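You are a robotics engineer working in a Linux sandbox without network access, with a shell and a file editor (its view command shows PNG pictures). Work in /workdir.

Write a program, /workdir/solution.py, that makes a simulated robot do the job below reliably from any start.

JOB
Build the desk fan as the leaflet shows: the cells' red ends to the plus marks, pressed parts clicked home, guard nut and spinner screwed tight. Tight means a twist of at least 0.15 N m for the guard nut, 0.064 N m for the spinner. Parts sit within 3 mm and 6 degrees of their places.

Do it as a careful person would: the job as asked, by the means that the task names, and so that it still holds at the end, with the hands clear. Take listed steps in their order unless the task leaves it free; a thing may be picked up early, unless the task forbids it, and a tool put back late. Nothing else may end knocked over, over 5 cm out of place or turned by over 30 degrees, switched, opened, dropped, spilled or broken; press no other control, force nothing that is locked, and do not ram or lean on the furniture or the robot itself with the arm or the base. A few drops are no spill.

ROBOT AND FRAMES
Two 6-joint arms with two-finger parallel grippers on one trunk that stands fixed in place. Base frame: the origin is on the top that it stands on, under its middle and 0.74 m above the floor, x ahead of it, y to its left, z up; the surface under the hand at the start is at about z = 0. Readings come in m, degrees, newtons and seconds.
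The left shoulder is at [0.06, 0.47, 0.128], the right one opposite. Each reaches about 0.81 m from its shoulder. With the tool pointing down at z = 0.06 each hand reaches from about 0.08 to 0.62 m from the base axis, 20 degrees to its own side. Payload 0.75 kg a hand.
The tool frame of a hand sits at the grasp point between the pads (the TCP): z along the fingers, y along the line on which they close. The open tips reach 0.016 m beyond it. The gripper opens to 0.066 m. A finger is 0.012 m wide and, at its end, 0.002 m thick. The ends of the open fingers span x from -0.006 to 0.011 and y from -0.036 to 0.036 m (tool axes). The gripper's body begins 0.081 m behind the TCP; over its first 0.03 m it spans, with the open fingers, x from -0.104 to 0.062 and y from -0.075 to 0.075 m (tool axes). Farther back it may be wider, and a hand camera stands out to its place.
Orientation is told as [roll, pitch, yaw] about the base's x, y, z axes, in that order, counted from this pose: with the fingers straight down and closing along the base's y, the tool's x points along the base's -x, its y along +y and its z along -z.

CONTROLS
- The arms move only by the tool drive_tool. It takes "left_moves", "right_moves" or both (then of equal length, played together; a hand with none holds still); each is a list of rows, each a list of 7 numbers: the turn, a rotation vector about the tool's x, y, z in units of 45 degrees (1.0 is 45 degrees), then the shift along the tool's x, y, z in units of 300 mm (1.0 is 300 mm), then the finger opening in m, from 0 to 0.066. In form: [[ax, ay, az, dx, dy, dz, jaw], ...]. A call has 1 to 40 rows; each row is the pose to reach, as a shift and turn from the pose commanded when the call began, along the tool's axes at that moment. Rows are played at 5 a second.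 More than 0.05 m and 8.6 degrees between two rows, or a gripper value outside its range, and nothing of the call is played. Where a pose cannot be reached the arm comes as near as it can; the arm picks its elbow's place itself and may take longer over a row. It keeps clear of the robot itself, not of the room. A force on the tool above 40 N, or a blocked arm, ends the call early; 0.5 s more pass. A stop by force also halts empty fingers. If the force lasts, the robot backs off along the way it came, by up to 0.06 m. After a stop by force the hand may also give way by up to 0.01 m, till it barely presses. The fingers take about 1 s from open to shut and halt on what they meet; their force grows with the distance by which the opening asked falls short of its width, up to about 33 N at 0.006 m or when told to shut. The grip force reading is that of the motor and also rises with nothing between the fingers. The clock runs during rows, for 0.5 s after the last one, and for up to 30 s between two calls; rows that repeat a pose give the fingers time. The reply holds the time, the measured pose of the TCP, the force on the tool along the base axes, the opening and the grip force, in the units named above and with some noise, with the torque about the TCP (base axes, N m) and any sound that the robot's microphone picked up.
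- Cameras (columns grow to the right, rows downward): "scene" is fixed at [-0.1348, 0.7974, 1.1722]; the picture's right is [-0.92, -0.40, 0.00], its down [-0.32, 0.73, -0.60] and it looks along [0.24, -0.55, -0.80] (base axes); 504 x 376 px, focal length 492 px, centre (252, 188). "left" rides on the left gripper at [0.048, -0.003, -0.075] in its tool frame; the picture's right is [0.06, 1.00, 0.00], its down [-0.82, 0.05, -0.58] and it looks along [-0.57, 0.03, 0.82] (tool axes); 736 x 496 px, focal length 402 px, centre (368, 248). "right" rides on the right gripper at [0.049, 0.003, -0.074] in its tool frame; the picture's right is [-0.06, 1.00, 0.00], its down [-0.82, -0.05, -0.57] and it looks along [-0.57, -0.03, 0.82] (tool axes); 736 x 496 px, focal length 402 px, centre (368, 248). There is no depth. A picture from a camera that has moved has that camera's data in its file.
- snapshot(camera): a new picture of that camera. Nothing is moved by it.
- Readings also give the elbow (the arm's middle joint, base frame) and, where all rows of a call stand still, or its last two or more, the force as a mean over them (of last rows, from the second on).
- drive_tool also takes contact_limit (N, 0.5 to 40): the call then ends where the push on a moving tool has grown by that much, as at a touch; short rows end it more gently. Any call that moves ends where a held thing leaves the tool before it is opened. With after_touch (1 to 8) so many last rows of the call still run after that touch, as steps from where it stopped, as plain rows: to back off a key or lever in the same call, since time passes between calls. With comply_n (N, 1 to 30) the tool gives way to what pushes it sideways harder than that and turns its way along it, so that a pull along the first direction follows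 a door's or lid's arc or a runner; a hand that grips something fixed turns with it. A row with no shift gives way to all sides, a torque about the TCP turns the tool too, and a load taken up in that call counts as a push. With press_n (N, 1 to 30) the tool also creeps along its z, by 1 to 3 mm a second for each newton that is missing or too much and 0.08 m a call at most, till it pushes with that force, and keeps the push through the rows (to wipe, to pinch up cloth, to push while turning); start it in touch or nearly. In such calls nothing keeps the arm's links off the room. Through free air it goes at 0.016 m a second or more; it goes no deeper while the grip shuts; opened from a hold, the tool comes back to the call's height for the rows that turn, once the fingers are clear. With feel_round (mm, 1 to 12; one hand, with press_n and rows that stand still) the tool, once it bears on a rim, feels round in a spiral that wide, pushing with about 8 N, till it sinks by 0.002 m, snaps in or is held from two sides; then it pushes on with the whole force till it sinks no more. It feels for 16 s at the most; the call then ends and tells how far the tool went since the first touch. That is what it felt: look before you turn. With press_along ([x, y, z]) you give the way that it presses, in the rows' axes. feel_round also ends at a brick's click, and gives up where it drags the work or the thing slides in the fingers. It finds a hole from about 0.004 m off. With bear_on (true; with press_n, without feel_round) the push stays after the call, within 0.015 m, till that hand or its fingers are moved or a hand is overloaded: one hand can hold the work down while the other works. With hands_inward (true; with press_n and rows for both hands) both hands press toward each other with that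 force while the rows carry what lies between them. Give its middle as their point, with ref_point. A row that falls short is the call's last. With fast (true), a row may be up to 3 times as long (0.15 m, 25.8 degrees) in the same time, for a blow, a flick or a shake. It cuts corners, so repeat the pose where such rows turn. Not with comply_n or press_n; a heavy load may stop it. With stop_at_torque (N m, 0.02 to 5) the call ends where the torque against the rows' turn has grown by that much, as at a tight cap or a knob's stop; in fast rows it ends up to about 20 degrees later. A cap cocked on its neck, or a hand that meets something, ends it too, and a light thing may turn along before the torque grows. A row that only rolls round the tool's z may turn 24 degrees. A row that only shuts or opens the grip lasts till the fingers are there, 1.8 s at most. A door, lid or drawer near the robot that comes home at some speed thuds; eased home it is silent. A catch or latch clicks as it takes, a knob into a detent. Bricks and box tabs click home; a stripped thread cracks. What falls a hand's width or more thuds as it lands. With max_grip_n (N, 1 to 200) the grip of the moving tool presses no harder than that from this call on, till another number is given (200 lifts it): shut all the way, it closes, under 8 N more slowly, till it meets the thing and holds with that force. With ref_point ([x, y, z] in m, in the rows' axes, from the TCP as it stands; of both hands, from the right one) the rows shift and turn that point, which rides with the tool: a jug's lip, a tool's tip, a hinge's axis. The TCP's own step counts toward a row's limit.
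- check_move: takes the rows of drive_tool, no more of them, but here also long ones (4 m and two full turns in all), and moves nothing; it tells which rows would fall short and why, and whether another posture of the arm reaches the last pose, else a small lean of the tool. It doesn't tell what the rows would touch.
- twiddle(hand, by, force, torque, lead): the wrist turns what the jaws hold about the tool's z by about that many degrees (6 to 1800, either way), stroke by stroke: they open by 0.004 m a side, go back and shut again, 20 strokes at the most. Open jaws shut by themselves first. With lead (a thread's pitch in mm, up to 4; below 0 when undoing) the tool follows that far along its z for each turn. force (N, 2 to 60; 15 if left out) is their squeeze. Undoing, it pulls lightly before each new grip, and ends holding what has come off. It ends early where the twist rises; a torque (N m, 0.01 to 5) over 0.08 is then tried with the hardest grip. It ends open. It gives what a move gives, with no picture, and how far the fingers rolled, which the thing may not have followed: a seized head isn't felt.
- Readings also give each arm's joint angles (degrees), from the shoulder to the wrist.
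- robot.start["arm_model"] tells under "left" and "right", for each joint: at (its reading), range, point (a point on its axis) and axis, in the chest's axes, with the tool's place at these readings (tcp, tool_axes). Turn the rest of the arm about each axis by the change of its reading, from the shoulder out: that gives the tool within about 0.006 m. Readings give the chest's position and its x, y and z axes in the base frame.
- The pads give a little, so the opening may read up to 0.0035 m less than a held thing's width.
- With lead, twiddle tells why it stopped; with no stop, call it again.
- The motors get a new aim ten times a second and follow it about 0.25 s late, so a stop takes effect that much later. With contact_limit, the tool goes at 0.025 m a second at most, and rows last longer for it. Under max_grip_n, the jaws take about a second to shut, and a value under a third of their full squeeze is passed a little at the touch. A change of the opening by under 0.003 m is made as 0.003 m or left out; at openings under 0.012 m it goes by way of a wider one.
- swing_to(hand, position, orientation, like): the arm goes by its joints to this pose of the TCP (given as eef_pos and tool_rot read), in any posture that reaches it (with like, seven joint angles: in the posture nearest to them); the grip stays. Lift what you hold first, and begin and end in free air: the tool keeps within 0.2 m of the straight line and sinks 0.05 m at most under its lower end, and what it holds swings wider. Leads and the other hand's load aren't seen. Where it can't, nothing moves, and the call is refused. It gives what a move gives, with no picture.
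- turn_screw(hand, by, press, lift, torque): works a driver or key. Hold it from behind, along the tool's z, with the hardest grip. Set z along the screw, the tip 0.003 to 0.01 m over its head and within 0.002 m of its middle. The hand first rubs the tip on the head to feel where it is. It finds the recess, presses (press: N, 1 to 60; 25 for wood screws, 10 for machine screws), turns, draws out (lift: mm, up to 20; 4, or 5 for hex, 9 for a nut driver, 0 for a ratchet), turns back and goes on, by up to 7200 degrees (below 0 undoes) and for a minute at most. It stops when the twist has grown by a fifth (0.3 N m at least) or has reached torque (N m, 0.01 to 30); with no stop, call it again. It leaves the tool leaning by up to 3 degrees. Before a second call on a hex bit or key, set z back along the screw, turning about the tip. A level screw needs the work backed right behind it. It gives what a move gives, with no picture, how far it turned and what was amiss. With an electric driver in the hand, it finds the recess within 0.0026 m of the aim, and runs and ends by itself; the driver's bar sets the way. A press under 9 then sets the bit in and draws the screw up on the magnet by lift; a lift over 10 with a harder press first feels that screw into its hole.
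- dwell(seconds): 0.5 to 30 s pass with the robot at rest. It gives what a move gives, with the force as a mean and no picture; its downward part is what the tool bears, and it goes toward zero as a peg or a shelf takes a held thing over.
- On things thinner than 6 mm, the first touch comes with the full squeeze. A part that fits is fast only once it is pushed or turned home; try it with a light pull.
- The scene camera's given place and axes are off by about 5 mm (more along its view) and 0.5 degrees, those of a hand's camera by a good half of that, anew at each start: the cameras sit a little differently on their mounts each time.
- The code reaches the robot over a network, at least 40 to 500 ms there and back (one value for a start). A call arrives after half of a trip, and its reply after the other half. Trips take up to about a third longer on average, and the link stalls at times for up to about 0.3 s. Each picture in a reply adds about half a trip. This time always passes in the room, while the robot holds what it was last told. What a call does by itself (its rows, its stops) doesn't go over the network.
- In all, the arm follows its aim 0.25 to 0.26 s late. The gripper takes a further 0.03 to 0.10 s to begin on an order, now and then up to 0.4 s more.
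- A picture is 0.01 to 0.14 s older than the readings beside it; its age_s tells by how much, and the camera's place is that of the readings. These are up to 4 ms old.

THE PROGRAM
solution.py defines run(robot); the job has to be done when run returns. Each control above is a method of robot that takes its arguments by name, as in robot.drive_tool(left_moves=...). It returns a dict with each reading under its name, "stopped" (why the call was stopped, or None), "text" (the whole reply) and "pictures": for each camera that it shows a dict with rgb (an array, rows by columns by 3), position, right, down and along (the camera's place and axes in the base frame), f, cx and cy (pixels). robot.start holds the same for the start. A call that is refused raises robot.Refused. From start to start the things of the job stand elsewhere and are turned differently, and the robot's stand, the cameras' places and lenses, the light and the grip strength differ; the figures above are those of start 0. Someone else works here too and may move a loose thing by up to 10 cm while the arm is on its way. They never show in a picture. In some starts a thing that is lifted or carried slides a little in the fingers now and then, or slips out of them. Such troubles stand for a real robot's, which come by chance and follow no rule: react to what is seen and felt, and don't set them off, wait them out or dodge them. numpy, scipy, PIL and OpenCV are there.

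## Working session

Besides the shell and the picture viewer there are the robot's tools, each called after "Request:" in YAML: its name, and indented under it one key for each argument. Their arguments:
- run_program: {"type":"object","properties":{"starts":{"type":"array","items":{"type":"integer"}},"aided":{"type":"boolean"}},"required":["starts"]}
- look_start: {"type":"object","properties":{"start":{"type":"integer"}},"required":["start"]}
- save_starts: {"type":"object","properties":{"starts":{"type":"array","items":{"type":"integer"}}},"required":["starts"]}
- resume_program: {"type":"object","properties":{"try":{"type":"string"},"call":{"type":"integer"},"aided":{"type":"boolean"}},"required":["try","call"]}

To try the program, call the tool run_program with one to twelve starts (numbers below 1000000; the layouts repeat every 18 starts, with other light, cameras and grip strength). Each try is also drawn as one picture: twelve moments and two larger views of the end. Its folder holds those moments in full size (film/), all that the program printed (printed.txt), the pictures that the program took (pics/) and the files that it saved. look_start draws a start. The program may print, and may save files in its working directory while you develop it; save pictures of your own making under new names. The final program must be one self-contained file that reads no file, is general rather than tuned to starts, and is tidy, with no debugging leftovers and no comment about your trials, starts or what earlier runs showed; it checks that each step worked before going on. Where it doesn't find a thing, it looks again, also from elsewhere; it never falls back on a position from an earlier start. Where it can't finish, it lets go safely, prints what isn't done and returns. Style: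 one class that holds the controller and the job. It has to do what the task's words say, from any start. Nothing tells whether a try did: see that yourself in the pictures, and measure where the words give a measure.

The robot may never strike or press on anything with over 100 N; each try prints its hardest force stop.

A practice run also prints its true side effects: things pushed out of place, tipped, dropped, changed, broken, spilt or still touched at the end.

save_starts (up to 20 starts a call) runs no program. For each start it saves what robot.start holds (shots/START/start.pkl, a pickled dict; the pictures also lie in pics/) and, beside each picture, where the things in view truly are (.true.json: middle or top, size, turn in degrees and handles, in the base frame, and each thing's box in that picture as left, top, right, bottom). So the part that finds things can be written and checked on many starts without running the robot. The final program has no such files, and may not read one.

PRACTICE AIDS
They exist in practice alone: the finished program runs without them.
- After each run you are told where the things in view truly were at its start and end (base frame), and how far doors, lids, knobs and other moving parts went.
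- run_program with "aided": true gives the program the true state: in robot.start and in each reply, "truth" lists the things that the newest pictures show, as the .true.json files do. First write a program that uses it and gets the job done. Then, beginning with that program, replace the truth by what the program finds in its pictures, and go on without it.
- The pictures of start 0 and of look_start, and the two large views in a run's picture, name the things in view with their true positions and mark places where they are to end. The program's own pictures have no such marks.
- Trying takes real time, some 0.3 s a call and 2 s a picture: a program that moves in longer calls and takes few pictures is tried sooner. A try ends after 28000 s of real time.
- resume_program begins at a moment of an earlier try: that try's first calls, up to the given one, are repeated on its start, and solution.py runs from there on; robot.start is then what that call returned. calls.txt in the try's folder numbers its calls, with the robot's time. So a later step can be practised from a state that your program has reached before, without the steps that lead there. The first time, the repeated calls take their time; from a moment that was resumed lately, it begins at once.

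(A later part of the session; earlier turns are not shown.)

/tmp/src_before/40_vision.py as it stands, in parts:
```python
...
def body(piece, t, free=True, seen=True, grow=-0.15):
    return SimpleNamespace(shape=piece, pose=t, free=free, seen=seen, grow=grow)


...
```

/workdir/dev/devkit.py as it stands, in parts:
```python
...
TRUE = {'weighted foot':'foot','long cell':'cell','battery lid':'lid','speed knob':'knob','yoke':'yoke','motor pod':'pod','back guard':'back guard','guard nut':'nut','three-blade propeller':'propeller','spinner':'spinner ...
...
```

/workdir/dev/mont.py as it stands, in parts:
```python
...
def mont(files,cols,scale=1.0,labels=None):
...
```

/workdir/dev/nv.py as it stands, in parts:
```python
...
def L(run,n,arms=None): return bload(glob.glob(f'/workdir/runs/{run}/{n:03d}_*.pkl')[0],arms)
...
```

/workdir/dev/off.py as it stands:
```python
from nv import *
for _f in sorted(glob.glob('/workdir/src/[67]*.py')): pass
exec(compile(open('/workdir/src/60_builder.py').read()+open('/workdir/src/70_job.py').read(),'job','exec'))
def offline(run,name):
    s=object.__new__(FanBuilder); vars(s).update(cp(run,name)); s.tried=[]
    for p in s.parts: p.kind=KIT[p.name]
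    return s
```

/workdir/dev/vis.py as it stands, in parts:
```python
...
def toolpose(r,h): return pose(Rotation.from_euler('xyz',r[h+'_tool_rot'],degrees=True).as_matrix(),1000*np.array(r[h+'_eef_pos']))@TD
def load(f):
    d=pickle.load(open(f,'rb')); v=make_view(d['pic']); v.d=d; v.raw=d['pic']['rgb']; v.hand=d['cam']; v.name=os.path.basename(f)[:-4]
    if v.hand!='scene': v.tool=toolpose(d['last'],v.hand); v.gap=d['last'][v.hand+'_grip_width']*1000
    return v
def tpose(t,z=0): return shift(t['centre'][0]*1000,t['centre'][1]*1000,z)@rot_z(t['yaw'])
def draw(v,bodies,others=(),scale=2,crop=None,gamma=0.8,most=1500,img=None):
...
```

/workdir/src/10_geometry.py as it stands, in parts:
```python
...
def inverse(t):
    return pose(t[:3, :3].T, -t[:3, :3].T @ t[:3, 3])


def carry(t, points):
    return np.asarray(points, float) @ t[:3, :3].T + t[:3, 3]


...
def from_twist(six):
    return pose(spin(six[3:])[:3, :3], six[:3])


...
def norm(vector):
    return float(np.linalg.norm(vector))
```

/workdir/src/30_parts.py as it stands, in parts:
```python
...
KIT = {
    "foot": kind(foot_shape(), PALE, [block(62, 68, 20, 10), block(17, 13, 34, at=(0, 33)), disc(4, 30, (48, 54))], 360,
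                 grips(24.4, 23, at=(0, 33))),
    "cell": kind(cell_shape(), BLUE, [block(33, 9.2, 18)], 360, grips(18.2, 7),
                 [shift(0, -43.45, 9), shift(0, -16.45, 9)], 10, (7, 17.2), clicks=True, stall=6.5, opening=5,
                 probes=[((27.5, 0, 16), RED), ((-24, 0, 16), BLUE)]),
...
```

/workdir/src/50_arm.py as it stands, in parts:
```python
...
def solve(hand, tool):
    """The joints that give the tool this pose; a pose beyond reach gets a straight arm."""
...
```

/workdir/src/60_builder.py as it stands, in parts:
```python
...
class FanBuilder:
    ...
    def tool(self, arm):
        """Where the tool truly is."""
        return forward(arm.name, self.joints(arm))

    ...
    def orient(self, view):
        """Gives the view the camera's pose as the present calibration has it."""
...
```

```bash
cd /workdir; grep -n "" runs/028_start239/dev.txt | sed -n 1,140p | cut -c1-260
```

```text
1:[0 t0 r0 p0] ===== survey
2:[28 t57 r1390 p12] walls [405, 686] fixtures [[27, 0, 99, 57], [282, 205, 54, 75], [280, -64, 42, 36], [574, -21, 67, 56]]
3:[28 t57 r1390 p12] ===== place_foot
4:[28 t57 r1392 p12] site [240.   5.] 180.0 ['yoke']
5:[28 t57 r1393 p12] choose yoke [324.1  71.4   0. ] left lean 0 gap 42 score 13.4 q [-56.  31.  83.   0.  66. -60.]
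6:[31 t67 r1399 p13]   sight yoke 0.90 0.90 306  [-0.5  0.3  0.2]
7:[33 t70 r1401 p14]   sight yoke 0.91 0.93 340  [0.2 0.1 0. ]
8:[44 t86 r1412 p15]   held 0.81 342 [-0.1 -0.1  1.1 -0.  -0.2 -0.1] gap 20.8
9:[46 t91 r1415 p16]   held 0.80 341 [-0.  0.  0. -0.  0. -0.] gap 20.8
10:[56 t107 r1429 p16]   sink 10 [-1.1  0.9 -0.2]
11:[61 t115 r1434 p17]   sight yoke 0.93 0.94 336  [ 0.2 -0.3  0.1]
12:[61 t115 r1434 p17] choose foot [157.9  71.1   0. ] left lean 0 gap 44 score 13.2 q [-75.  14. 110.   0.  56. -81.]
13:[63 t119 r1437 p18]   sight foot 0.97 0.95 500  [-0.3  0.8  0.1]
14:[65 t122 r1440 p19]   sight foot 0.89 0.88 500  [-0.1  0.2  0. ]
15:[77 t140 r1450 p20]   held 0.94 426 [-0.3 -0.1  1.3  0.1 -0.3  0.1] gap 24.2
16:[79 t148 r1457 p21]   held 0.88 425 [-0. -0.  0. -0.  0.  0.] gap 24.2
17:[89 t164 r1470 p22]   sight foot 0.96 0.93 500  [-0.4  0.4 -0.1]
18:[91 t170 r1475 p23]   sight foot 0.95 0.93 500  [ 0.  -0.3 -0. ]
19:[93 t175 r1479 p24]   sight foot 0.96 0.93 500  [-0.2 -0.5  0.1]
20:[95 t179 r1482 p25]   sight foot 0.96 0.94 500  [-0.2 -0.7  0. ]
21:[97 t188 r1489 p26]   sight foot 0.97 0.96 500  [-0.1 -0.4 -0. ]
22:[100 t199 r1498 p27]   sight foot 0.97 0.96 500  [-0.4 -0.  -0. ]
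23:[102 t204 r1501 p28]   sight foot 0.99 0.98 500  [-0.1 -0.1 -0. ]
24:[104 t209 r1505 p29]   sight foot 0.99 0.99 500  [-0.4  0.  -0.1]
25:[106 t218 r1512 p30]   sight foot 0.97 0.97 500  [-0.2 -0.4 -0.1]
26:[106 t218 r1512 p30] calib [ 0.1 -0.1  0.  -0.3 -2.   3.2 -0.2 -0.7  1.4 -0.2 -0.  -0. ] [-0.   0.  -0.2  0.2 -1.6  1.2  0.5  2.  -1.4 -0.   0.1  0.2] 6.02
27:[106 t218 r1512 p30]   truth foot [0.235, 0.038] 180.0 []
28:[106 t218 r1512 p30] ===== cell0
29:[106 t218 r1512 p30] choose cell [188.3 233.8   0. ] left lean 0 gap 38 score 13.4 q [-62.  -1. 135.   0.  47.  59.]
30:[109 t230 r1520 p31]   sight cell 0.98 0.97 183  [-0.8 -1.5  0.1]
31:[111 t233 r1523 p32]   sight cell 0.84 0.88 250  [0.7 0.3 0. ]
32:[118 t243 r1533 p33]   held 0.84 203 [-0.1 -0.   0.5 -0.1  0.4 -0.1] gap 16.4
33:[120 t248 r1537 p34]   held 0.73 205 [-0.1 -0.   0.  -0.1  0.1 -0.2] gap 16.4
34:[120 t248 r1537 p34]   fan  foot 0.93/350 [ 0.3 -0.1 -0.6  0. ]
35:[127 t257 r1548 p35]   held 0.75 205 [-0.1 -0.   0.1 -0.1  0.2  0.1] gap 16.4
36:[127 t257 r1548 p35]   fan  foot 0.94/350 [-0.1  0.1 -0.2 -0.1]
37:[133 t268 r1557 p35]   push l 4 [ 0.4 -0.1  5. ] F [-0.  1.  7.] 8.4(0.1) 7.7(0.3) 5.5(0.3)
38:[134 t270 r1559 p35]   push l 7 [0.3 0.6 2.6] F [0. 1. 6.] 
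39:   #135 drive_tool {'heard': 'snap'}
40:[135 t272 r1560 p35]   push l 11 [0.3 0.6 1.1] F [ 4. -8. 14.] 
41:[138 t277 r1565 p35]   truth foot [0.235, 0.038] 180.0 [('cell', 0, -43, 38, 0)]
42:[138 t277 r1565 p35] ===== cell1
43:[140 t284 r1568 p35] choose cell [221.4 498.    0. ] left lean 0 gap 30 score 11.4 q [ 11. -21. 154.   0.  47. -62.]
44:[142 t289 r1572 p36]   sight cell 0.93 0.94 240  [-0.6 -1.8  0.1]
45:   #143 drive_tool {'left hand out of reach, approached as far as the arm can': "row 2 (row 2: the arm would meet the robot's body; short by 0.009 m and 0.0 degrees)"}
46:   SETBACK the left arm was held up on its way
47:[144 t292 r1574 p36] RECOVER after the left arm was held up on its way False
48:   #148 check_move {'left hand would fall short': "row 4 (row 4: the arm would meet the robot's body; short by 0.017 m and 0.0 degrees; no clear posture reaches the last pose from here; it does with the tool turned by [-8.0, 13.0, 0.0] degrees about the bas
49:   #149 check_move {'left hand would fall short': "row 4 (row 4: the arm would meet the robot's body; short by 0.022 m and 0.0 degrees; no clear posture reaches the last pose from here; it does with the tool turned by [4.0, 15.0, 0.0] degrees about the base
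50:   #150 check_move {'left hand would fall short': "row 4 (row 4: the arm would meet the robot's body; short by 0.013 m and 1.0 degrees; no clear posture reaches the last pose from here; it does with the tool turned by [-8.0, 13.0, -2.0] degrees about the ba
51:   #151 check_move {'left hand would fall short': "row 4 (row 4: the arm would meet the robot's body; short by 0.019 m and 1.0 degrees; no clear posture reaches the last pose from here; it does with the tool turned by [4.0, 14.0, -3.0] degrees about the bas
52:   #152 check_move {'left hand would fall short': "row 4 (row 4: the arm would meet the robot's body; short by 0.017 m and 1.0 degrees; no clear posture reaches the last pose from here; it does with the tool turned by [-8.0, 13.0, 2.0] degrees about the bas
53:[153 t299 r1582 p36] choose cell [219.9 499.    0. ] left lean 20 gap 38 score 8.7 q [ 29. -10. 147. -16.  58. -33.] met 5
54:[155 t306 r1586 p37]   sight cell 1.00 1.00 196  [0.4 0.2 0.1]
55:   #156 drive_tool {'left hand out of reach, approached as far as the arm can': "row 3 (row 3: the arm would meet the robot's body; short by 0.014 m and 0.0 degrees)"}
56:   SETBACK the left arm was held up on its way
57:[157 t309 r1588 p37] RECOVER after the left arm was held up on its way True
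58:   #161 check_move {'left hand would fall short': "row 4 (row 4: the arm would meet the robot's body; short by 0.022 m and 0.0 degrees; no clear posture reaches the last pose from here; it does with the tool turned by [4.0, 15.0, 0.0] degrees about the base
59:   #162 check_move {'left hand would fall short': "row 4 (row 4: the arm would meet the robot's body; short by 0.028 m and 0.0 degrees; no clear posture reaches the last pose from here; it does with the tool turned by [4.0, 15.0, 0.0] degrees about the base
60:   #163 check_move {'left hand would fall short': "row 4 (row 4: the arm would meet the robot's body; short by 0.018 m and 1.0 degrees; no clear posture reaches the last pose from here; it does with the tool turned by [-8.0, 13.0, -2.0] degrees about the ba
61:   #164 check_move {'left hand would fall short': "row 4 (row 4: the arm would meet the robot's body; short by 0.024 m and 2.0 degrees; no clear posture reaches the last pose from here; it does with the tool turned by [4.0, 14.0, -3.0] degrees about the bas
62:   #165 check_move {'left hand would fall short': "row 4 (row 4: the arm would meet the robot's body; short by 0.025 m and 2.0 degrees; no clear posture reaches the last pose from here; it does with the tool turned by [-15.0, 25.0, 4.0] degrees about the ba
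63:   #166 check_move {'left hand would fall short': "row 4 (row 4: the arm would meet the robot's body; short by 0.009 m and 1.0 degrees; no clear posture reaches the last pose from here; it does with the tool turned by [-14.0, 4.0, 1.0] degrees about the bas
64:   #167 check_move {'left hand would fall short': "row 4 (row 4: the arm would meet the robot's body; short by 0.017 m and 2.0 degrees; no clear posture reaches the last pose from here; it does with the tool turned by [3.0, 14.0, -5.0] degrees about the bas
65:[168 t316 r1596 p37] choose cell [220.  498.6   0. ] left lean 30 gap 38 score 6.3 q [ 35.  -2. 143. -20.  65. -25.] met 7
66:[170 t323 r1599 p38]   sight cell 0.99 0.99 198  [-0.3  0.1  0. ]
67:[172 t326 r1602 p39]   sight cell 0.99 0.99 204  [ 0.2 -0.3 -0. ]
68:[182 t341 r1612 p40]   held 0.99 159 [ 0.   0.  -0.3  0.  -1.   0.2] gap 16.4
69:[184 t348 r1617 p41]   held 0.94 158 [-0.1  0.2  0.1  0.1 -0.1 -0.3] gap 16.4
70:[184 t348 r1617 p41]   fan  foot 0.98/350 cell 0.87/105 [-0.  -1.  -0.   0.1]
71:[187 t352 r1621 p42]   held 0.89 159 [-0.   0.1  0.  -0.1 -0.1  0. ] gap 16.4
72:[187 t352 r1622 p42]   fan  foot 0.98/350 cell 0.69/108 [-0.1  0.1  0.  -0. ]
73:[198 t369 r1637 p42]   push l 4 [0.  0.2 4.7] F [ 3. -7.  8.] 10.3(1.2) t(1.2) 7.8(0.5) 6.8(0.7)
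74:   #199 drive_tool {'heard': 'snap'}
75:[199 t371 r1638 p42]   push l 7 [-0.3  0.4  1.6] F [-2. -7. 11.] 
76:[202 t377 r1642 p42]   truth foot [0.235, 0.039] 180.0 [('cell', 0, -17, 36, 0), ('cell', 0, -44, 20, 0)]
77:[202 t377 r1642 p42] ===== lid0
78:[202 t377 r1642 p42] choose lid [432.6  76.4   0. ] left lean 0 gap 66 score 8.9 q [-47.  45.  60.   0.  76.  58.]
79:[204 t382 r1646 p43]   sight lid 1.00 1.00 205  [ 0.2 -0.  -0.1]
80:[206 t385 r1648 p44]   sight lid 1.00 1.00 211  [0.5 0.6 0.1]
81:[213 t395 r1656 p45]   held 1.00 200 [-0.2 -0.   0.2 -0.1 -0.2  0.1] gap 58.0
82:[215 t401 r1661 p46]   held 0.95 200 [-0.  0.  0.  0. -0. -0.] gap 58.0
83:[215 t401 r1661 p46]   fan  foot 0.81/195 [ 0.  -0.7  0.6 -0.2]
84:[218 t405 r1666 p47]   held 0.94 201 [-0.1  0.   0.   0.   0.  -0. ] gap 58.0
85:[218 t405 r1666 p47]   fan  foot 0.81/178 [ 0.1 -0.3 -0.1  0.2]
86:[225 t417 r1675 p47]   push l 4 [-0.1 -0.1  2.7] F [ 2. -6.  6.] 5.6(0.3) 3.7(0.4)
87:[226 t419 r1677 p47]   push l 7 [-0.  -0.2  2.1] F [ 2. -6.  7.] 
88:[227 t421 r1679 p47]   push l 11 [ 0.2 -0.2 -0.1] F [  4. -10.  12.] 
89:   #228 drive_tool {'heard': 'snap'}
90:[228 t423 r1682 p47]   push l 15 [ 0.  -0.4 -0.8] F [ 3. -7. 17.] 
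91:[231 t429 r1686 p47]   truth foot [0.235, 0.039] 180.0 [('cell', 0, -17, 20, -1), ('cell', 0, -44, 20, 0), ('lid', -1, -31, 40, -180)]
92:[231 t429 r1686 p47] ===== knob0
93:[233 t433 r1688 p47] choose knob [239.4 381.3   0. ] left lean 0 gap 42 score 14.0 q [-26. -13. 148.   0.  45.  -4.]
94:[235 t436 r1691 p48]   sight knob 0.87 0.99 167  [-0.2  0.4  1.6]
95:[237 t439 r1694 p49]   sight knob 0.81 0.99 178  [-0.3  0.3 -5. ]
96:[245 t451 r1702 p50]   held 0.77 114 [-0.8  0.1  0.7 -0.2  0.2 -0. ] gap 20.8
97:[247 t456 r1706 p51]   held 0.79 114 [-0.   0.  -0.  -0.1 -0.   0. ] gap 20.8
98:[247 t456 r1706 p51]   fan  foot 0.92/332 lid 1.00/33 [-0.1  0.8 -0.3 -0. ]
99:[250 t460 r1710 p52]   held 0.77 113 [ 0.   0.  -0.  -0.1 -0.   0. ] gap 20.8
100:[250 t460 r1710 p52]   fan  foot 0.91/325 lid 0.96/26 [-0.1  0.   0.1  0.1]
101:[255 t468 r1717 p52]   push l 4 [-0.5  0.3 -0.3] F [-1.  4.  3.] 8.0(0.4) 4.3(0.2) 3.5(0.5)
102:[256 t470 r1719 p52]   push l 7 [-0.4  0.4 -0.8] F [-1.  5. 10.] 
103:   #257 drive_tool {'heard': 'snap'}
104:[257 t472 r1721 p52]   push l 11 [-0.2  0.4 -1.6] F [ 1. -8. 17.] 
105:[260 t478 r1724 p52]   truth foot [0.235, 0.04] -180.0 [('lid', 0, -30, 24, -180), ('knob', 48, 54, 50, 9)]
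106:[260 t478 r1724 p52] ===== yoke0
107:[260 t478 r1724 p52] choose yoke [179.7 -81.6  -0. ] right lean 0 gap 42 score 13.3 q [ 72.  19. 103.   0.  58.  69.]
108:[263 t487 r1731 p53]   sight yoke 0.92 0.93 324  [-0.3 -0.4  0. ]
109:[265 t489 r1734 p54]   sight yoke 0.94 0.94 342  [ 0.1  0.  -0.1]
110:[273 t501 r1743 p55]   held 0.76 350 [-0.4  0.1  0.8 -0.5 -0.3  0.2] gap 20.8
111:[275 t505 r1746 p56]   held 0.74 350 [-0. -0.  0. -0.  0.  0.] gap 20.8
112:[275 t505 r1746 p56]   fan  foot 1.00/77 lid 0.99/151 [ 0.1 -0.4 -0.1 -0.3]
113:[278 t508 r1750 p57]   held 0.80 350 [-0.  0.  0. -0. -0.  0.] gap 20.8
114:[278 t508 r1750 p57]   fan  foot 1.00/30 lid 1.00/139 knob 1.00/18 [-0.1  0.1 -0.3 -0. ]
115:[293 t533 r1769 p57]   push r 4 [0.5 1.  9.4] F [-1. -2. 12.] 12.0(1.7) t(1.1) 9.8(0.7) t(0.7) 9.8(1.5) t(1.5) 9.6(1.2)
116:[294 t534 r1771 p57]   push r 7 [-0.3  0.4  0.8] F [2. 6. 7.] 
117:[295 t536 r1773 p57]   push r 11 [-0.1  0.4 -0.7] F [ 4. 10. 21.] 
118:[296 t538 r1775 p57]   push r 15 [ 0.   0.3 -0.7] F [ -5. -10.  18.] 
119:   #297 drive_tool {'heard': 'snap'}
120:[297 t540 r1777 p57]   push r 19 [-0.2  0.1 -2. ] F [ 2.  7. 25.] 
121:[300 t547 r1782 p57]   truth foot [0.235, 0.04] 180.0 [('knob', 48, 54, 29, 9), ('yoke', 0, 34, 76, -180)]
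122:[300 t547 r1782 p57] ===== pod0
123:[300 t547 r1782 p57] choose pod [ 341.8 -257.6    0. ] right lean 0 gap 66 score 12.6 q [ 37.   9. 115.   0.  56. -42.]
124:[302 t552 r1786 p58]   sight pod 0.80 0.89 500  [-0.4  0.4  0. ]
125:[304 t555 r1788 p59]   sight pod 0.75 0.87 500  [-0.1 -0.4  0.1]
126:   #310 drive_tool {'stopped': 'stopped in row 4 (right hand): the held thing left the tool; the commanded pose is now the measured one'}
127:   SETBACK the pod slipped out of the fingers
128:[312 t568 r1797 p59] RECOVER after the pod slipped out of the fingers False
129:[316 t575 r1802 p60] stock ['pod'] [('pod', array([ 339., -260.,    0.]))]
130:[316 t575 r1802 p60] choose pod [ 339.3 -259.9    0. ] right lean 0 gap 66 score 12.6 q [ 37.   9. 116.   0.  55. -42.]
131:[318 t579 r1805 p61]   sight pod 0.77 0.87 500  [-0.  -0.1 -0. ]
132:[320 t581 r1807 p62]   sight pod 0.74 0.84 500  [-0.1  0.  -0. ]
133:[333 t600 r1823 p63]   held 0.78 500 [-0.3 -0.   0.3 -0.2  0.  -0. ] gap 50.8
134:[335 t607 r1828 p64]   held 0.80 500 [-0. -0.  0.  0. -0.  0.] gap 50.8
135:[335 t607 r1828 p64]   fan  foot 1.00/98 lid 0.88/135 yoke 0.38/32 [-2.4 -0.1  0.2  0.1]
136:[340 t614 r1835 p65]   held 0.79 500 [ 0.  0.  0. -0.  0. -0.] gap 50.8
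137:[340 t614 r1835 p65]   fan  foot 1.00/99 lid 0.84/134 yoke 0.03/29 [-0.4  0.2  0.2  0.3]
138:[353 t634 r1854 p65]   sink 13 [-0.8  0.4  1. ]
139:[355 t638 r1857 p65]   push r 4 [ 1.2 -0.  17.2] F [-3.  0.  2.] 18.1(1.1)
140:[356 t640 r1859 p65]   push r 7 [ 1.1 -1.3 13.6] F [-3.  2.  4.] 
```

```bash
cd /workdir; sed -n 141,200p runs/028_start239/dev.txt | cut -c1-220
```

```text
[357 t642 r1860 p65]   push r 11 [ 1.  -1.4 10.4] F [ 0. 10. 14.] 
   SETBACK the pod does not go in
[359 t645 r1864 p65] RECOVER after the pod does not go in True
[362 t652 r1869 p66]   held 0.78 500 [-0.   0.   0.  -0.  -0.2 -0. ] gap 50.8
[370 t665 r1880 p67]   sight pod 0.78 0.87 500  [-0.   0.4  0.1]
[370 t665 r1880 p67] choose pod [ 340.1 -259.7    0. ] right lean 0 gap 66 score 12.6 q [ 37.   9. 116.   0.  55. -42.]
[372 t667 r1883 p68]   sight pod 0.76 0.86 500  [-0.2  0.4  0.1]
[374 t669 r1885 p69]   sight pod 0.72 0.85 500  [-0.2 -0.3 -0.1]
[386 t701 r1917 p70]   held 0.77 500 [-0.3 -0.3  0.7  0.1  0.1  0.1] gap 50.8
[388 t707 r1922 p71]   held 0.79 500 [-0.   0.   1.8 -0.4 -0.   3.7] gap 50.8
[388 t707 r1922 p71]   fan  foot 1.00/105 lid 0.83/125 yoke 0.60/30 [1.9 0.8 0.  0.9]
[391 t711 r1925 p72]   held 0.82 500 [ 0.  -0.   0.  -0.   0.   0.1] gap 50.8
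[391 t711 r1925 p72]   fan  foot 1.00/97 lid 1.00/134 yoke 0.77/39 [-0.2  0.4  0.2  0. ]
[399 t725 r1934 p72]   push r 4 [-0.7 -1.  15.7] F [1. 4. 2.] 17.0(1.2) t(1.2) 17.9(1.1)
[400 t727 r1935 p72]   push r 7 [-0.1 -3.1 12.2] F [1. 6. 9.] 
[401 t729 r1937 p72]   push r 11 [-0.2 -3.2 12. ] F [ 2.  4. 17.] 
   SETBACK the pod does not go in
[403 t732 r1940 p72] RECOVER after the pod does not go in False
[406 t736 r1944 p73]   held 0.81 500 [-0.  -0.   0.   0.  -0.3  0.1] gap 50.8
[406 t736 r1944 p73]   fan  foot 0.99/107 lid 0.80/130 yoke 0.50/36 [ 0.2 -0.5 -0.4  0. ]
[410 t741 r1949 p74]   held 0.81 500 [-0.   0.   0.  -0.  -0.1  0. ] gap 50.8
[410 t741 r1949 p74]   fan  foot 1.00/99 lid 1.00/132 yoke 0.31/29 [-3.3 -0.   0.5  0.2]
[421 t759 r1964 p74]   sink 11 [-0.7  0.4  1.5]
[429 t771 r1975 p74]   push r 4 [-0.8 -0.7  3.1] F [-2.  2.  4.] 13.7(0.9) t(0.6) 10.6(1.2) t(1.2) 9.3(1.2) t(1.3) 9.5(1.4)
[430 t773 r1977 p74]   push r 7 [-1.2 -0.5 -0.3] F [ 1. 11. 17.] 
[431 t775 r1979 p74]   push r 11 [-1.2 -0.5 -0.5] F [-4.  1. 19.] 
   #432 drive_tool {'heard': 'snap'}
[432 t777 r1980 p74]   push r 15 [-2.  -0.5 -1.2] F [-3.  3. 22.] 
[435 t783 r1984 p74]   truth foot [0.236, 0.039] -179.0 [('yoke', 0, 33, 50, -180), ('pod', 0, 32, 117, 0)]
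[435 t783 r1984 p74] ===== backguard0
[435 t783 r1984 p74] choose back guard [412.9 249.4   0. ] left lean 0 gap 23 score 13.5 q [-38.  12. 113.   0.  55.  51.]
[438 t792 r1990 p75]   sight back guard 0.92 0.94 500  [ 0.7  0.4 -0.1]
[440 t795 r1992 p76]   sight back guard 0.95 0.94 500  [-0.4 -0.2  0.2]
[450 t810 r2002 p77]   held 0.84 353 [ 0.4  0.1  0.7 -0.  -0.   0.9] gap 1.9
[452 t816 r2008 p78]   held 0.89 354 [ 0.   0.   0.   0.2 -0.   0. ] gap 1.9
[452 t816 r2008 p78]   fan  foot 0.98/114 lid 0.72/156 yoke 0.72/215 pod 0.72/350 [ 2.6  0.4 -0.5  0.3]
[456 t822 r2013 p79]   held 0.87 354 [ 0.  0.  0. -0. -0.  0.] gap 1.9
[456 t822 r2014 p79]   fan  foot 0.79/106 lid 0.79/158 yoke 0.77/197 pod 0.70/343 [-0.   0.2 -0.3 -0. ]
[466 t839 r2028 p79]   sink 10 [-0.5 -0.8  0.8]
[477 t856 r2046 p79]   push l 3 [-0.2  0.5 -1.5] F [-1.  3.  7.] 10.5(1.7) t(1.2) 9.6(0.7) t(0.7) 5.1(0.8) t(0.3) 4.0(1.2) t(1.1) -0.6(0.7) t(0.3)
[478 t858 r2048 p79]   push l 3 [-0.3  0.7 -1.7] F [-1.  1.  6.] 
[479 t860 r2050 p79]   push l 4 [-0.2  1.1 -2.1] F [ 3. -3. 12.] 
[483 t866 r2056 p80]   fan  foot 0.96/120 lid 0.77/191 knob 0.37/30 yoke 0.72/219 pod 0.78/308 back  0.91/350 [ 0.2 -0.3  0.1  0.1] miss back guard [-0.1 -0.2 -0.5 -0.1 -0.1  0.3] rise 0.0
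[483 t866 r2056 p80]   truth foot [0.237, 0.039] -179.0 [('back guard', 0, 33, 114, 1), ('pod', 0, 33, 92, 0)]
[483 t866 r2056 p80] ===== nut0
[483 t866 r2056 p80] choose nut [ 605.8 -236.     0. ] right lean 10 gap 58 score 10.5 q [ 21.  51.  49.   7.  73. -41.]
[486 t879 r2064 p81]   sight nut 0.83 0.94 336  [ 0.1 -0.1  4.5]
[488 t882 r2067 p82]   sight nut 0.77 0.88 336  [ 0.5  0.2 -1.1]
[497 t896 r2077 p83]   held 0.71 280 [-0.8 -0.1  0.6  0.  -0.2 -0. ] gap 36.6
[499 t903 r2083 p84]   held 0.87 277 [-0.1 -0.   0.  -0.1  0.   0. ] gap 36.6
[499 t903 r2084 p84]   fan  foot 0.87/132 lid 0.69/118 yoke 0.66/122 pod 0.83/179 back  0.91/350 [-0.7  0.1  0.5 -0.1]
[504 t910 r2091 p85]   held 0.86 279 [-0. -0.  0. -0.  0.  0.] gap 36.6
[504 t910 r2091 p85]   fan  foot 0.89/138 lid 0.65/99 yoke 0.65/133 pod 0.78/169 back  0.87/350 [ 0.1  0.4 -0.   0.1]
[514 t927 r2108 p85]   push r 3 [0.1 0.3 6.4] F [ 1.  3. 10.] 9.8(0.8) t(0.7) 9.4(0.4) 6.5(0.5) 6.4(0.4) 6.4(0.4)
[515 t928 r2110 p85]   push r 3 [0.  0.2 6.3] F [1. 3. 9.] 
[516 t930 r2113 p85]   push r 4 [0.  0.1 6.3] F [ 4.  8. 13.] 
[520 t936 r2119 p86]   fan  foot 0.91/201 lid 0.69/176 yoke 0.69/134 pod 0.77/167 back  0.91/350 nut 0.82/295 [-0.  -0.2  0.1  0.1] miss nut [ 0.4  0.8 -0.8  0.2 -0.4 -0. ] rise 6.34
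[522 t944 r2123 p87]   fan  foot 0.86/110 lid 0.66/126 yoke 0.69/96 pod 0.70/145 back  0.91/350 nut 0.85/292 [ 0.3  0.4 -0.1 -0.1] miss nut [-0.8 -0.4 -0.6 -0.5  0.4  0. ] rise 6.34
[536 t981 r2161 p87]   stroke False 0.07 -149:0.06 -146:0.06 -143:0.08 -140:0.07 -137:0.07 120:0.04 [-0.1 -0.3 -1. ]
[541 t991 r2173 p88]   fan  foot 0.93/105 lid 0.77/151 yoke 0.73/81 pod 0.69/145 back  0.90/350 nut 0.78/290 [ 0.1  0.1 -0.3 -0.1] miss nut [-0.6 -0.3 -0.2 -0.3 -0.3 -0. ] rise 5.18
```

```bash
cd /workdir/dev; cat > t47.py <<'E'
from off import *
# overlay of fan fit in stored looks: t47.py run cols n...
run=sys.argv[1]; ims=[]
for n in sys.argv[3:]:
    v=L(run,int(n)); v=FanBuilder.orient(None,v)
    nxt=L(run,int(n)+1)
    fan=[p for p in nxt.d['parts'] if p[1]=='fitted' and p[0] in v.d['fan']]
    bs=[body(KIT[p[0]].built,p[2]) for p in fan]
    held=[body(KIT[v.d['held']].shape,v.tool@nxt.d['arm']['grip'])] if v.d['held'] and nxt.d['held'] else []
    ims.append(draw(v,bs+held,scale=1.3,most=300))
cv2.imwrite('m1.png',mont(ims,int(sys.argv[2]),1))
E
OMP_NUM_THREADS=1 python t47.py 028_start239 2 64 65 71 73
```

```text
(no output)
```

View /workdir/dev/m1.png

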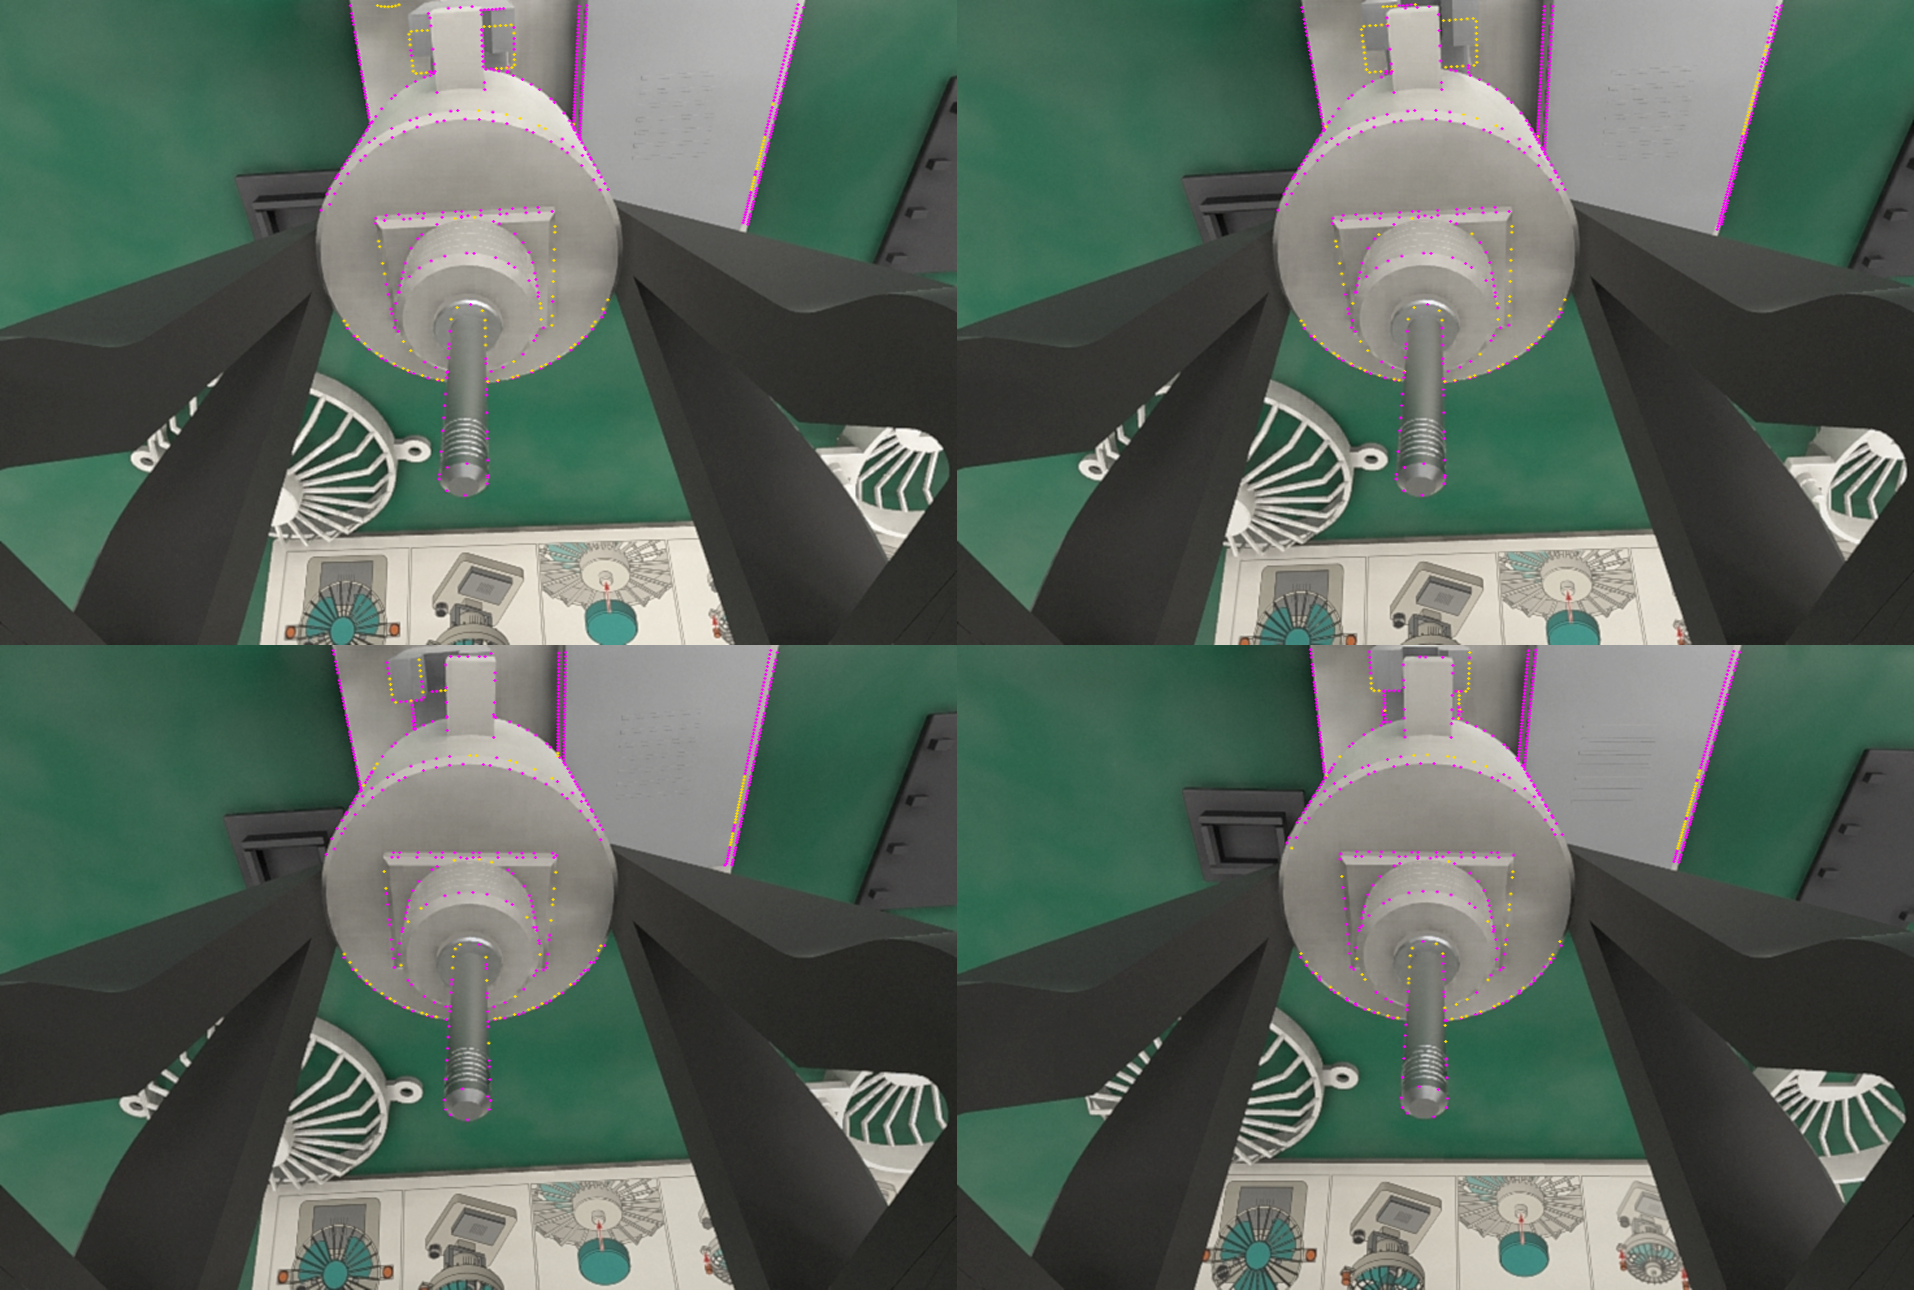

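```bash
cd /workdir/dev; cat > t48.py <<'E'
from off import *
log=pickle.load(open('/workdir/runs/028_start239/log.pkl','rb'))
last=None
for n,name,kw,r in log:
    if 137<=n<=172:
        rows=np.array(kw.get('left_moves',[[0]*7]))
        if 'left_eef_pos' in r: t=toolpose(r,'left')
        end=None
        if last is not None and 'left_moves' in kw:
            e=last@from_twist(np.r_[rows[-1,3:6]*300,rows[-1,:3]*45]); end=(e[:3,3].round(1),solve('left',e).round(1))
        print(n,name,len(rows),'jaw',rows[-1,6].round(3),'now',t[:3,3].round(1),solve('left',t).round(1),'~cmd',end,[str(v)[:60] for k,v in r.items() if 'short' in k or 'as far' in k])
        last=t
E
OMP_NUM_THREADS=1 python t48.py
```

```text
137 drive_tool 2 jaw 0.021 now [236.5  89.   34.4] [-65.1  22.9  96.5  -0.1  64.3 111.9] ~cmd None []
138 drive_tool 7 jaw 0.021 now [235.9  89.9  80.1] [-65.2  19.2  92.8   0.   72.1 111.9] ~cmd (array([236.7,  87.5,  88.6]), array([-65.1,  18.2,  92.5,  -0.3,  72.1, 112. ])) []
139 drive_tool 27 jaw 0.021 now [272.6 439.7 205.2] [ -8.3 -26.8 120.2   0.3  87.4 -11.3] ~cmd (array([270.9, 439.2, 206.4]), array([ -9.9, -27.1, 120.2,   1.7,  87.7, -13.4])) []
140 check_move 4 jaw 0.021 now [272.6 439.7 205.2] [ -8.3 -26.8 120.2   0.3  87.4 -11.3] ~cmd (array([211.7, 499.8,  18.7]), array([ 10.5, -20.2, 155.1,   0.6,  48. , -64.4])) []
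141 drive_tool 19 jaw 0.066 now [217.5 501.5  85.6] [ 11.  -31.4 147.    0.3  65.6 -64.6] ~cmd (array([221.1, 501.5,  86.8]), array([ 10.6, -31. , 146.5,   0.4,  65.4, -64.7])) []
143 drive_tool 7 jaw 0.03 now [216.5 500.9  80.6] [ 10.8 -30.8 147.7   0.4  64.7 -65. ] ~cmd (array([213.8, 501.2,  42.7]), array([ 11.2, -25.2, 152.6,   0.3,  54.7, -64. ])) ["row 2 (row 2: the arm would meet the robot's body; short by "]
144 swing_to 1 jaw 0 now [216.2 500.8  80.4] [ 10.8 -30.8 147.8   0.4  64.7 -65. ] ~cmd None []
145 drive_tool 2 jaw 0.037 now [215.7 500.6  80. ] [ 10.8 -30.8 147.8   0.3  64.7 -64.9] ~cmd (array([216.2, 500.8,  80.4]), array([ 10.8, -30.8, 147.8,   0.4,  64.7, -65. ])) []
146 drive_tool 4 jaw 0.037 now [214.9 500.2 112.4] [ 10.7 -34.7 143.5   0.2  72.5 -64.9] ~cmd (array([215.1, 499.3, 113. ]), array([ 10.5, -34.8, 143.4,   0.1,  72.6, -65. ])) []
147 drive_tool 14 jaw 0.037 now [273.4 437.  196.2] [ -9.  -25.  120.6   0.2  87.2 -12.2] ~cmd (array([275.4, 437.2, 198.4]), array([ -8.8, -24.8, 120. ,   0.2,  87.4, -11.6])) []
148 check_move 4 jaw 0.037 now [273.4 437.  196.2] [ -9.  -25.  120.6   0.2  87.2 -12.2] ~cmd (array([205.8, 500.4,  17.8]), array([ 11.3, -21.7, 156.5,   0.5,  47.6, -64.8])) ["row 4 (row 4: the arm would meet the robot's body; short by "]
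149 check_move 4 jaw 0.037 now [273.4 437.  196.2] [ -9.  -25.  120.6   0.2  87.2 -12.2] ~cmd (array([204. , 495. ,  17.8]), array([  9.4, -22.4, 157. ,   0.5,  47.8, 113.3])) ["row 4 (row 4: the arm would meet the robot's body; short by "]
150 check_move 4 jaw 0.037 now [273.4 437.  196.2] [ -9.  -25.  120.6   0.2  87.2 -12.2] ~cmd (array([207.2, 501.2,  18.6]), array([ 22. , -16.4, 153.1,  -9.5,  52.4, -47.3])) ["row 4 (row 4: the arm would meet the robot's body; short by "]
151 check_move 4 jaw 0.037 now [273.4 437.  196.2] [ -9.  -25.  120.6   0.2  87.2 -12.2] ~cmd (array([205.4, 495.8,  19.7]), array([ 20.5, -17.4, 153.6,  -9.7,  52.7, 131.3])) ["row 4 (row 4: the arm would meet the robot's body; short by "]
152 check_move 4 jaw 0.037 now [273.4 437.  196.2] [ -9.  -25.  120.6   0.2  87.2 -12.2] ~cmd (array([205.2, 500.3,  18.9]), array([ -2.1, -24.7, 159.1,  14.3,  46.2, -87.9])) ["row 4 (row 4: the arm would meet the robot's body; short by "]
153 check_move 4 jaw 0.037 now [273.4 437.  196.2] [ -9.  -25.  120.6   0.2  87.2 -12.2] ~cmd (array([208.7, 502.8,  19.3]), array([ 30. ,  -9.5, 149.2, -15.6,  58.6, -35.3])) []
154 drive_tool 15 jaw 0.066 now [217.2 503.4  83.8] [ 28.8 -18.8 141.5 -13.9  75.2 -40.3] ~cmd (array([215.3, 504.8,  83.2]), array([ 29.5, -19.9, 142.3, -13.9,  74.5, -40.4])) []
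156 drive_tool 7 jaw 0.038 now [216.2 503.2  70.7] [ 28.9 -17.4 143.2 -14.1  71.9 -39.9] ~cmd (array([216.5, 503.4,  42.5]), array([ 29. , -12.8, 146.1, -15. ,  64.6, -37.5])) ["row 3 (row 3: the arm would meet the robot's body; short by "]
157 swing_to 1 jaw 0 now [216.  503.1  70.5] [ 28.9 -17.4 143.3 -14.1  71.8 -39.9] ~cmd None []
158 drive_tool 2 jaw 0.044 now [215.9 503.1  70.4] [ 28.9 -17.3 143.3 -14.1  71.9 -39.9] ~cmd (array([216. , 503.1,  70.5]), array([ 28.9, -17.4, 143.3, -14.1,  71.8, -39.9])) []
159 drive_tool 4 jaw 0.044 now [214.4 503.  101.5] [ 29.  -22.  140.  -13.5  79.2 -42.2] ~cmd (array([215.4, 503.9, 102.9]), array([ 29. , -21.9, 139.6, -13.5,  79.5, -42.1])) []
160 drive_tool 13 jaw 0.044 now [273.5 439.9 200.5] [ -8.3 -25.7 120.3   0.3  87.4 -11.4] ~cmd (array([273. , 438. , 206.5]), array([ -8.7, -26.9, 119.9,   0.2,  87.4, -11.5])) []
161 check_move 4 jaw 0.044 now [273.5 439.9 200.5] [ -8.3 -25.7 120.3   0.3  87.4 -11.4] ~cmd (array([203.9, 501.2,  15.2]), array([ 11.3, -20.4, 156.3,   0.9,  47.8, -65.1])) ["row 4 (row 4: the arm would meet the robot's body; short by "]
162 check_move 4 jaw 0.044 now [273.5 439.9 200.5] [ -8.3 -25.7 120.3   0.3  87.4 -11.4] ~cmd (array([202. , 495.8,  15.2]), array([  9.4, -21.1, 156.8,   0.9,  48. , 113.1])) ["row 4 (row 4: the arm would meet the robot's body; short by "]
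163 check_move 4 jaw 0.044 now [273.5 439.9 200.5] [ -8.3 -25.7 120.3   0.3  87.4 -11.4] ~cmd (array([205.3, 502. ,  16. ]), array([ 21.8, -15.2, 152.8,  -8.8,  52.6, -48. ])) ["row 4 (row 4: the arm would meet the robot's body; short by "]
164 check_move 4 jaw 0.044 now [273.5 439.9 200.5] [ -8.3 -25.7 120.3   0.3  87.4 -11.4] ~cmd (array([203.5, 496.7,  17. ]), array([ 20.4, -16.2, 153.4,  -9. ,  52.8, 130.7])) ["row 4 (row 4: the arm would meet the robot's body; short by "]
165 check_move 4 jaw 0.044 now [273.5 439.9 200.5] [ -8.3 -25.7 120.3   0.3  87.4 -11.4] ~cmd (array([203.3, 501.1,  16.3]), array([ -1.8, -23.4, 158.9,  14.3,  46.4, -87.6])) ["row 4 (row 4: the arm would meet the robot's body; short by "]
166 check_move 4 jaw 0.044 now [273.5 439.9 200.5] [ -8.3 -25.7 120.3   0.3  87.4 -11.4] ~cmd (array([206.8, 503.6,  16.6]), array([ 29.8,  -8.4, 149. , -14.8,  58.6, -36.2])) ["row 4 (row 4: the arm would meet the robot's body; short by "]
167 check_move 4 jaw 0.044 now [273.5 439.9 200.5] [ -8.3 -25.7 120.3   0.3  87.4 -11.4] ~cmd (array([205.1, 498.4,  18.6]), array([ 28.7,  -9.6, 149.6, -15.1,  59. , 142.8])) ["row 4 (row 4: the arm would meet the robot's body; short by "]
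168 check_move 4 jaw 0.044 now [273.5 439.9 200.5] [ -8.3 -25.7 120.3   0.3  87.4 -11.4] ~cmd (array([208.3, 505.6,  16.7]), array([ 35.6,  -0.8, 144.9, -18.4,  65. , -28.2])) []
169 drive_tool 15 jaw 0.066 now [218.6 506.8  83.4] [ 34.7 -11.5 138.5 -17.8  80.5 -33.3] ~cmd (array([216.3, 508.9,  80.5]), array([ 35.1, -11.4, 138.9, -17.2,  79.9, -34. ])) []
171 drive_tool 7 jaw 0.038 now [218.9 505.9  43.7] [ 34.7  -5.5 142.2 -18.8  70.9 -29.5] ~cmd (array([218.3, 505.5,  41.8]), array([ 34.6,  -5.1, 142.4, -18.8,  70.5, -29.3])) []
```

```bash
cd /workdir/dev; cat > t49.py <<'E'
from off import *
# mean true offsets of fitted parts in the foot frame
import collections
acc=collections.defaultdict(list)
for d in sorted(glob.glob('/workdir/runs/02[3-8]_*')):
    per=collections.defaultdict(list)
    for f in sorted(glob.glob(d+'/[0-9][0-9][0-9]_*.pkl'))[25:]:
        x=pickle.load(open(f,'rb')); T=x.get('truth') or []
        ft=[t for t in T if t['name']=='weighted foot']
        if not ft or 'fan' not in x: continue
        F=inverse(tpose(ft[0]))
        for t in T:
            n=TRUE.get(t['name'])
            if n in x['fan'][:-1] and n!='foot' and n!=x['held']:
                p=carry(F,1000*np.array(t['centre']))
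                for i,s in enumerate(KIT[n].seats):
                    if norm(p[:2]-s[:2,3])<6 and p[2]>s[2,3]: per[n,i].append(p-(*s[:2,3],0))
    for k,v in per.items(): acc[k].append(np.mean(v,0))
for k,v in acc.items(): print(k,len(v),np.mean(v,0),np.std(v,0))
E
OMP_NUM_THREADS=1 python t49.py; grep -h -E "push [lr] (4|7|11) " /workdir/runs/02[48]_*/dev.txt | wc -l
```

```text
('back guard', 0) 9 [ -0.04  -0.27 114.  ] [0.34 0.22 0.01]
('propeller', 0) 9 [  0.01   0.04 119.  ] [2.82 2.89 0.01]
('cell', 1) 10 [ 0.05 -0.2  20.18] [0.2  0.26 1.66]
('cell', 0) 10 [-0.14 -0.13 19.7 ] [0.17 0.22 0.35]
('lid', 0) 9 [-0.09  0.01 24.  ] [0.24 0.03 0.  ]
('knob', 0) 9 [-0.01  0.07 29.  ] [0.2 0.3 0. ]
('yoke', 0) 9 [-0.14  0.01 50.  ] [0.25 0.01 0.  ]
('pod', 0) 9 [-0.15  0.   92.  ] [0.26 0.03 0.  ]
('nut', 0) 9 [ -0.1   -0.   100.99] [0.31 0.05 0.04]
('spinner', 0) 9 [ -0.06  -0.01 137.  ] [0.3  0.09 0.  ]
('front guard', 0) 9 [  0.15   0.06 145.  ] [0.38 0.33 0.01]
('clip', 1) 9 [  0.07   0.04 135.78] [0.52 0.76 0.21]
('clip', 0) 9 [ -0.24  -0.22 135.37] [0.46 0.56 0.35]
212
```

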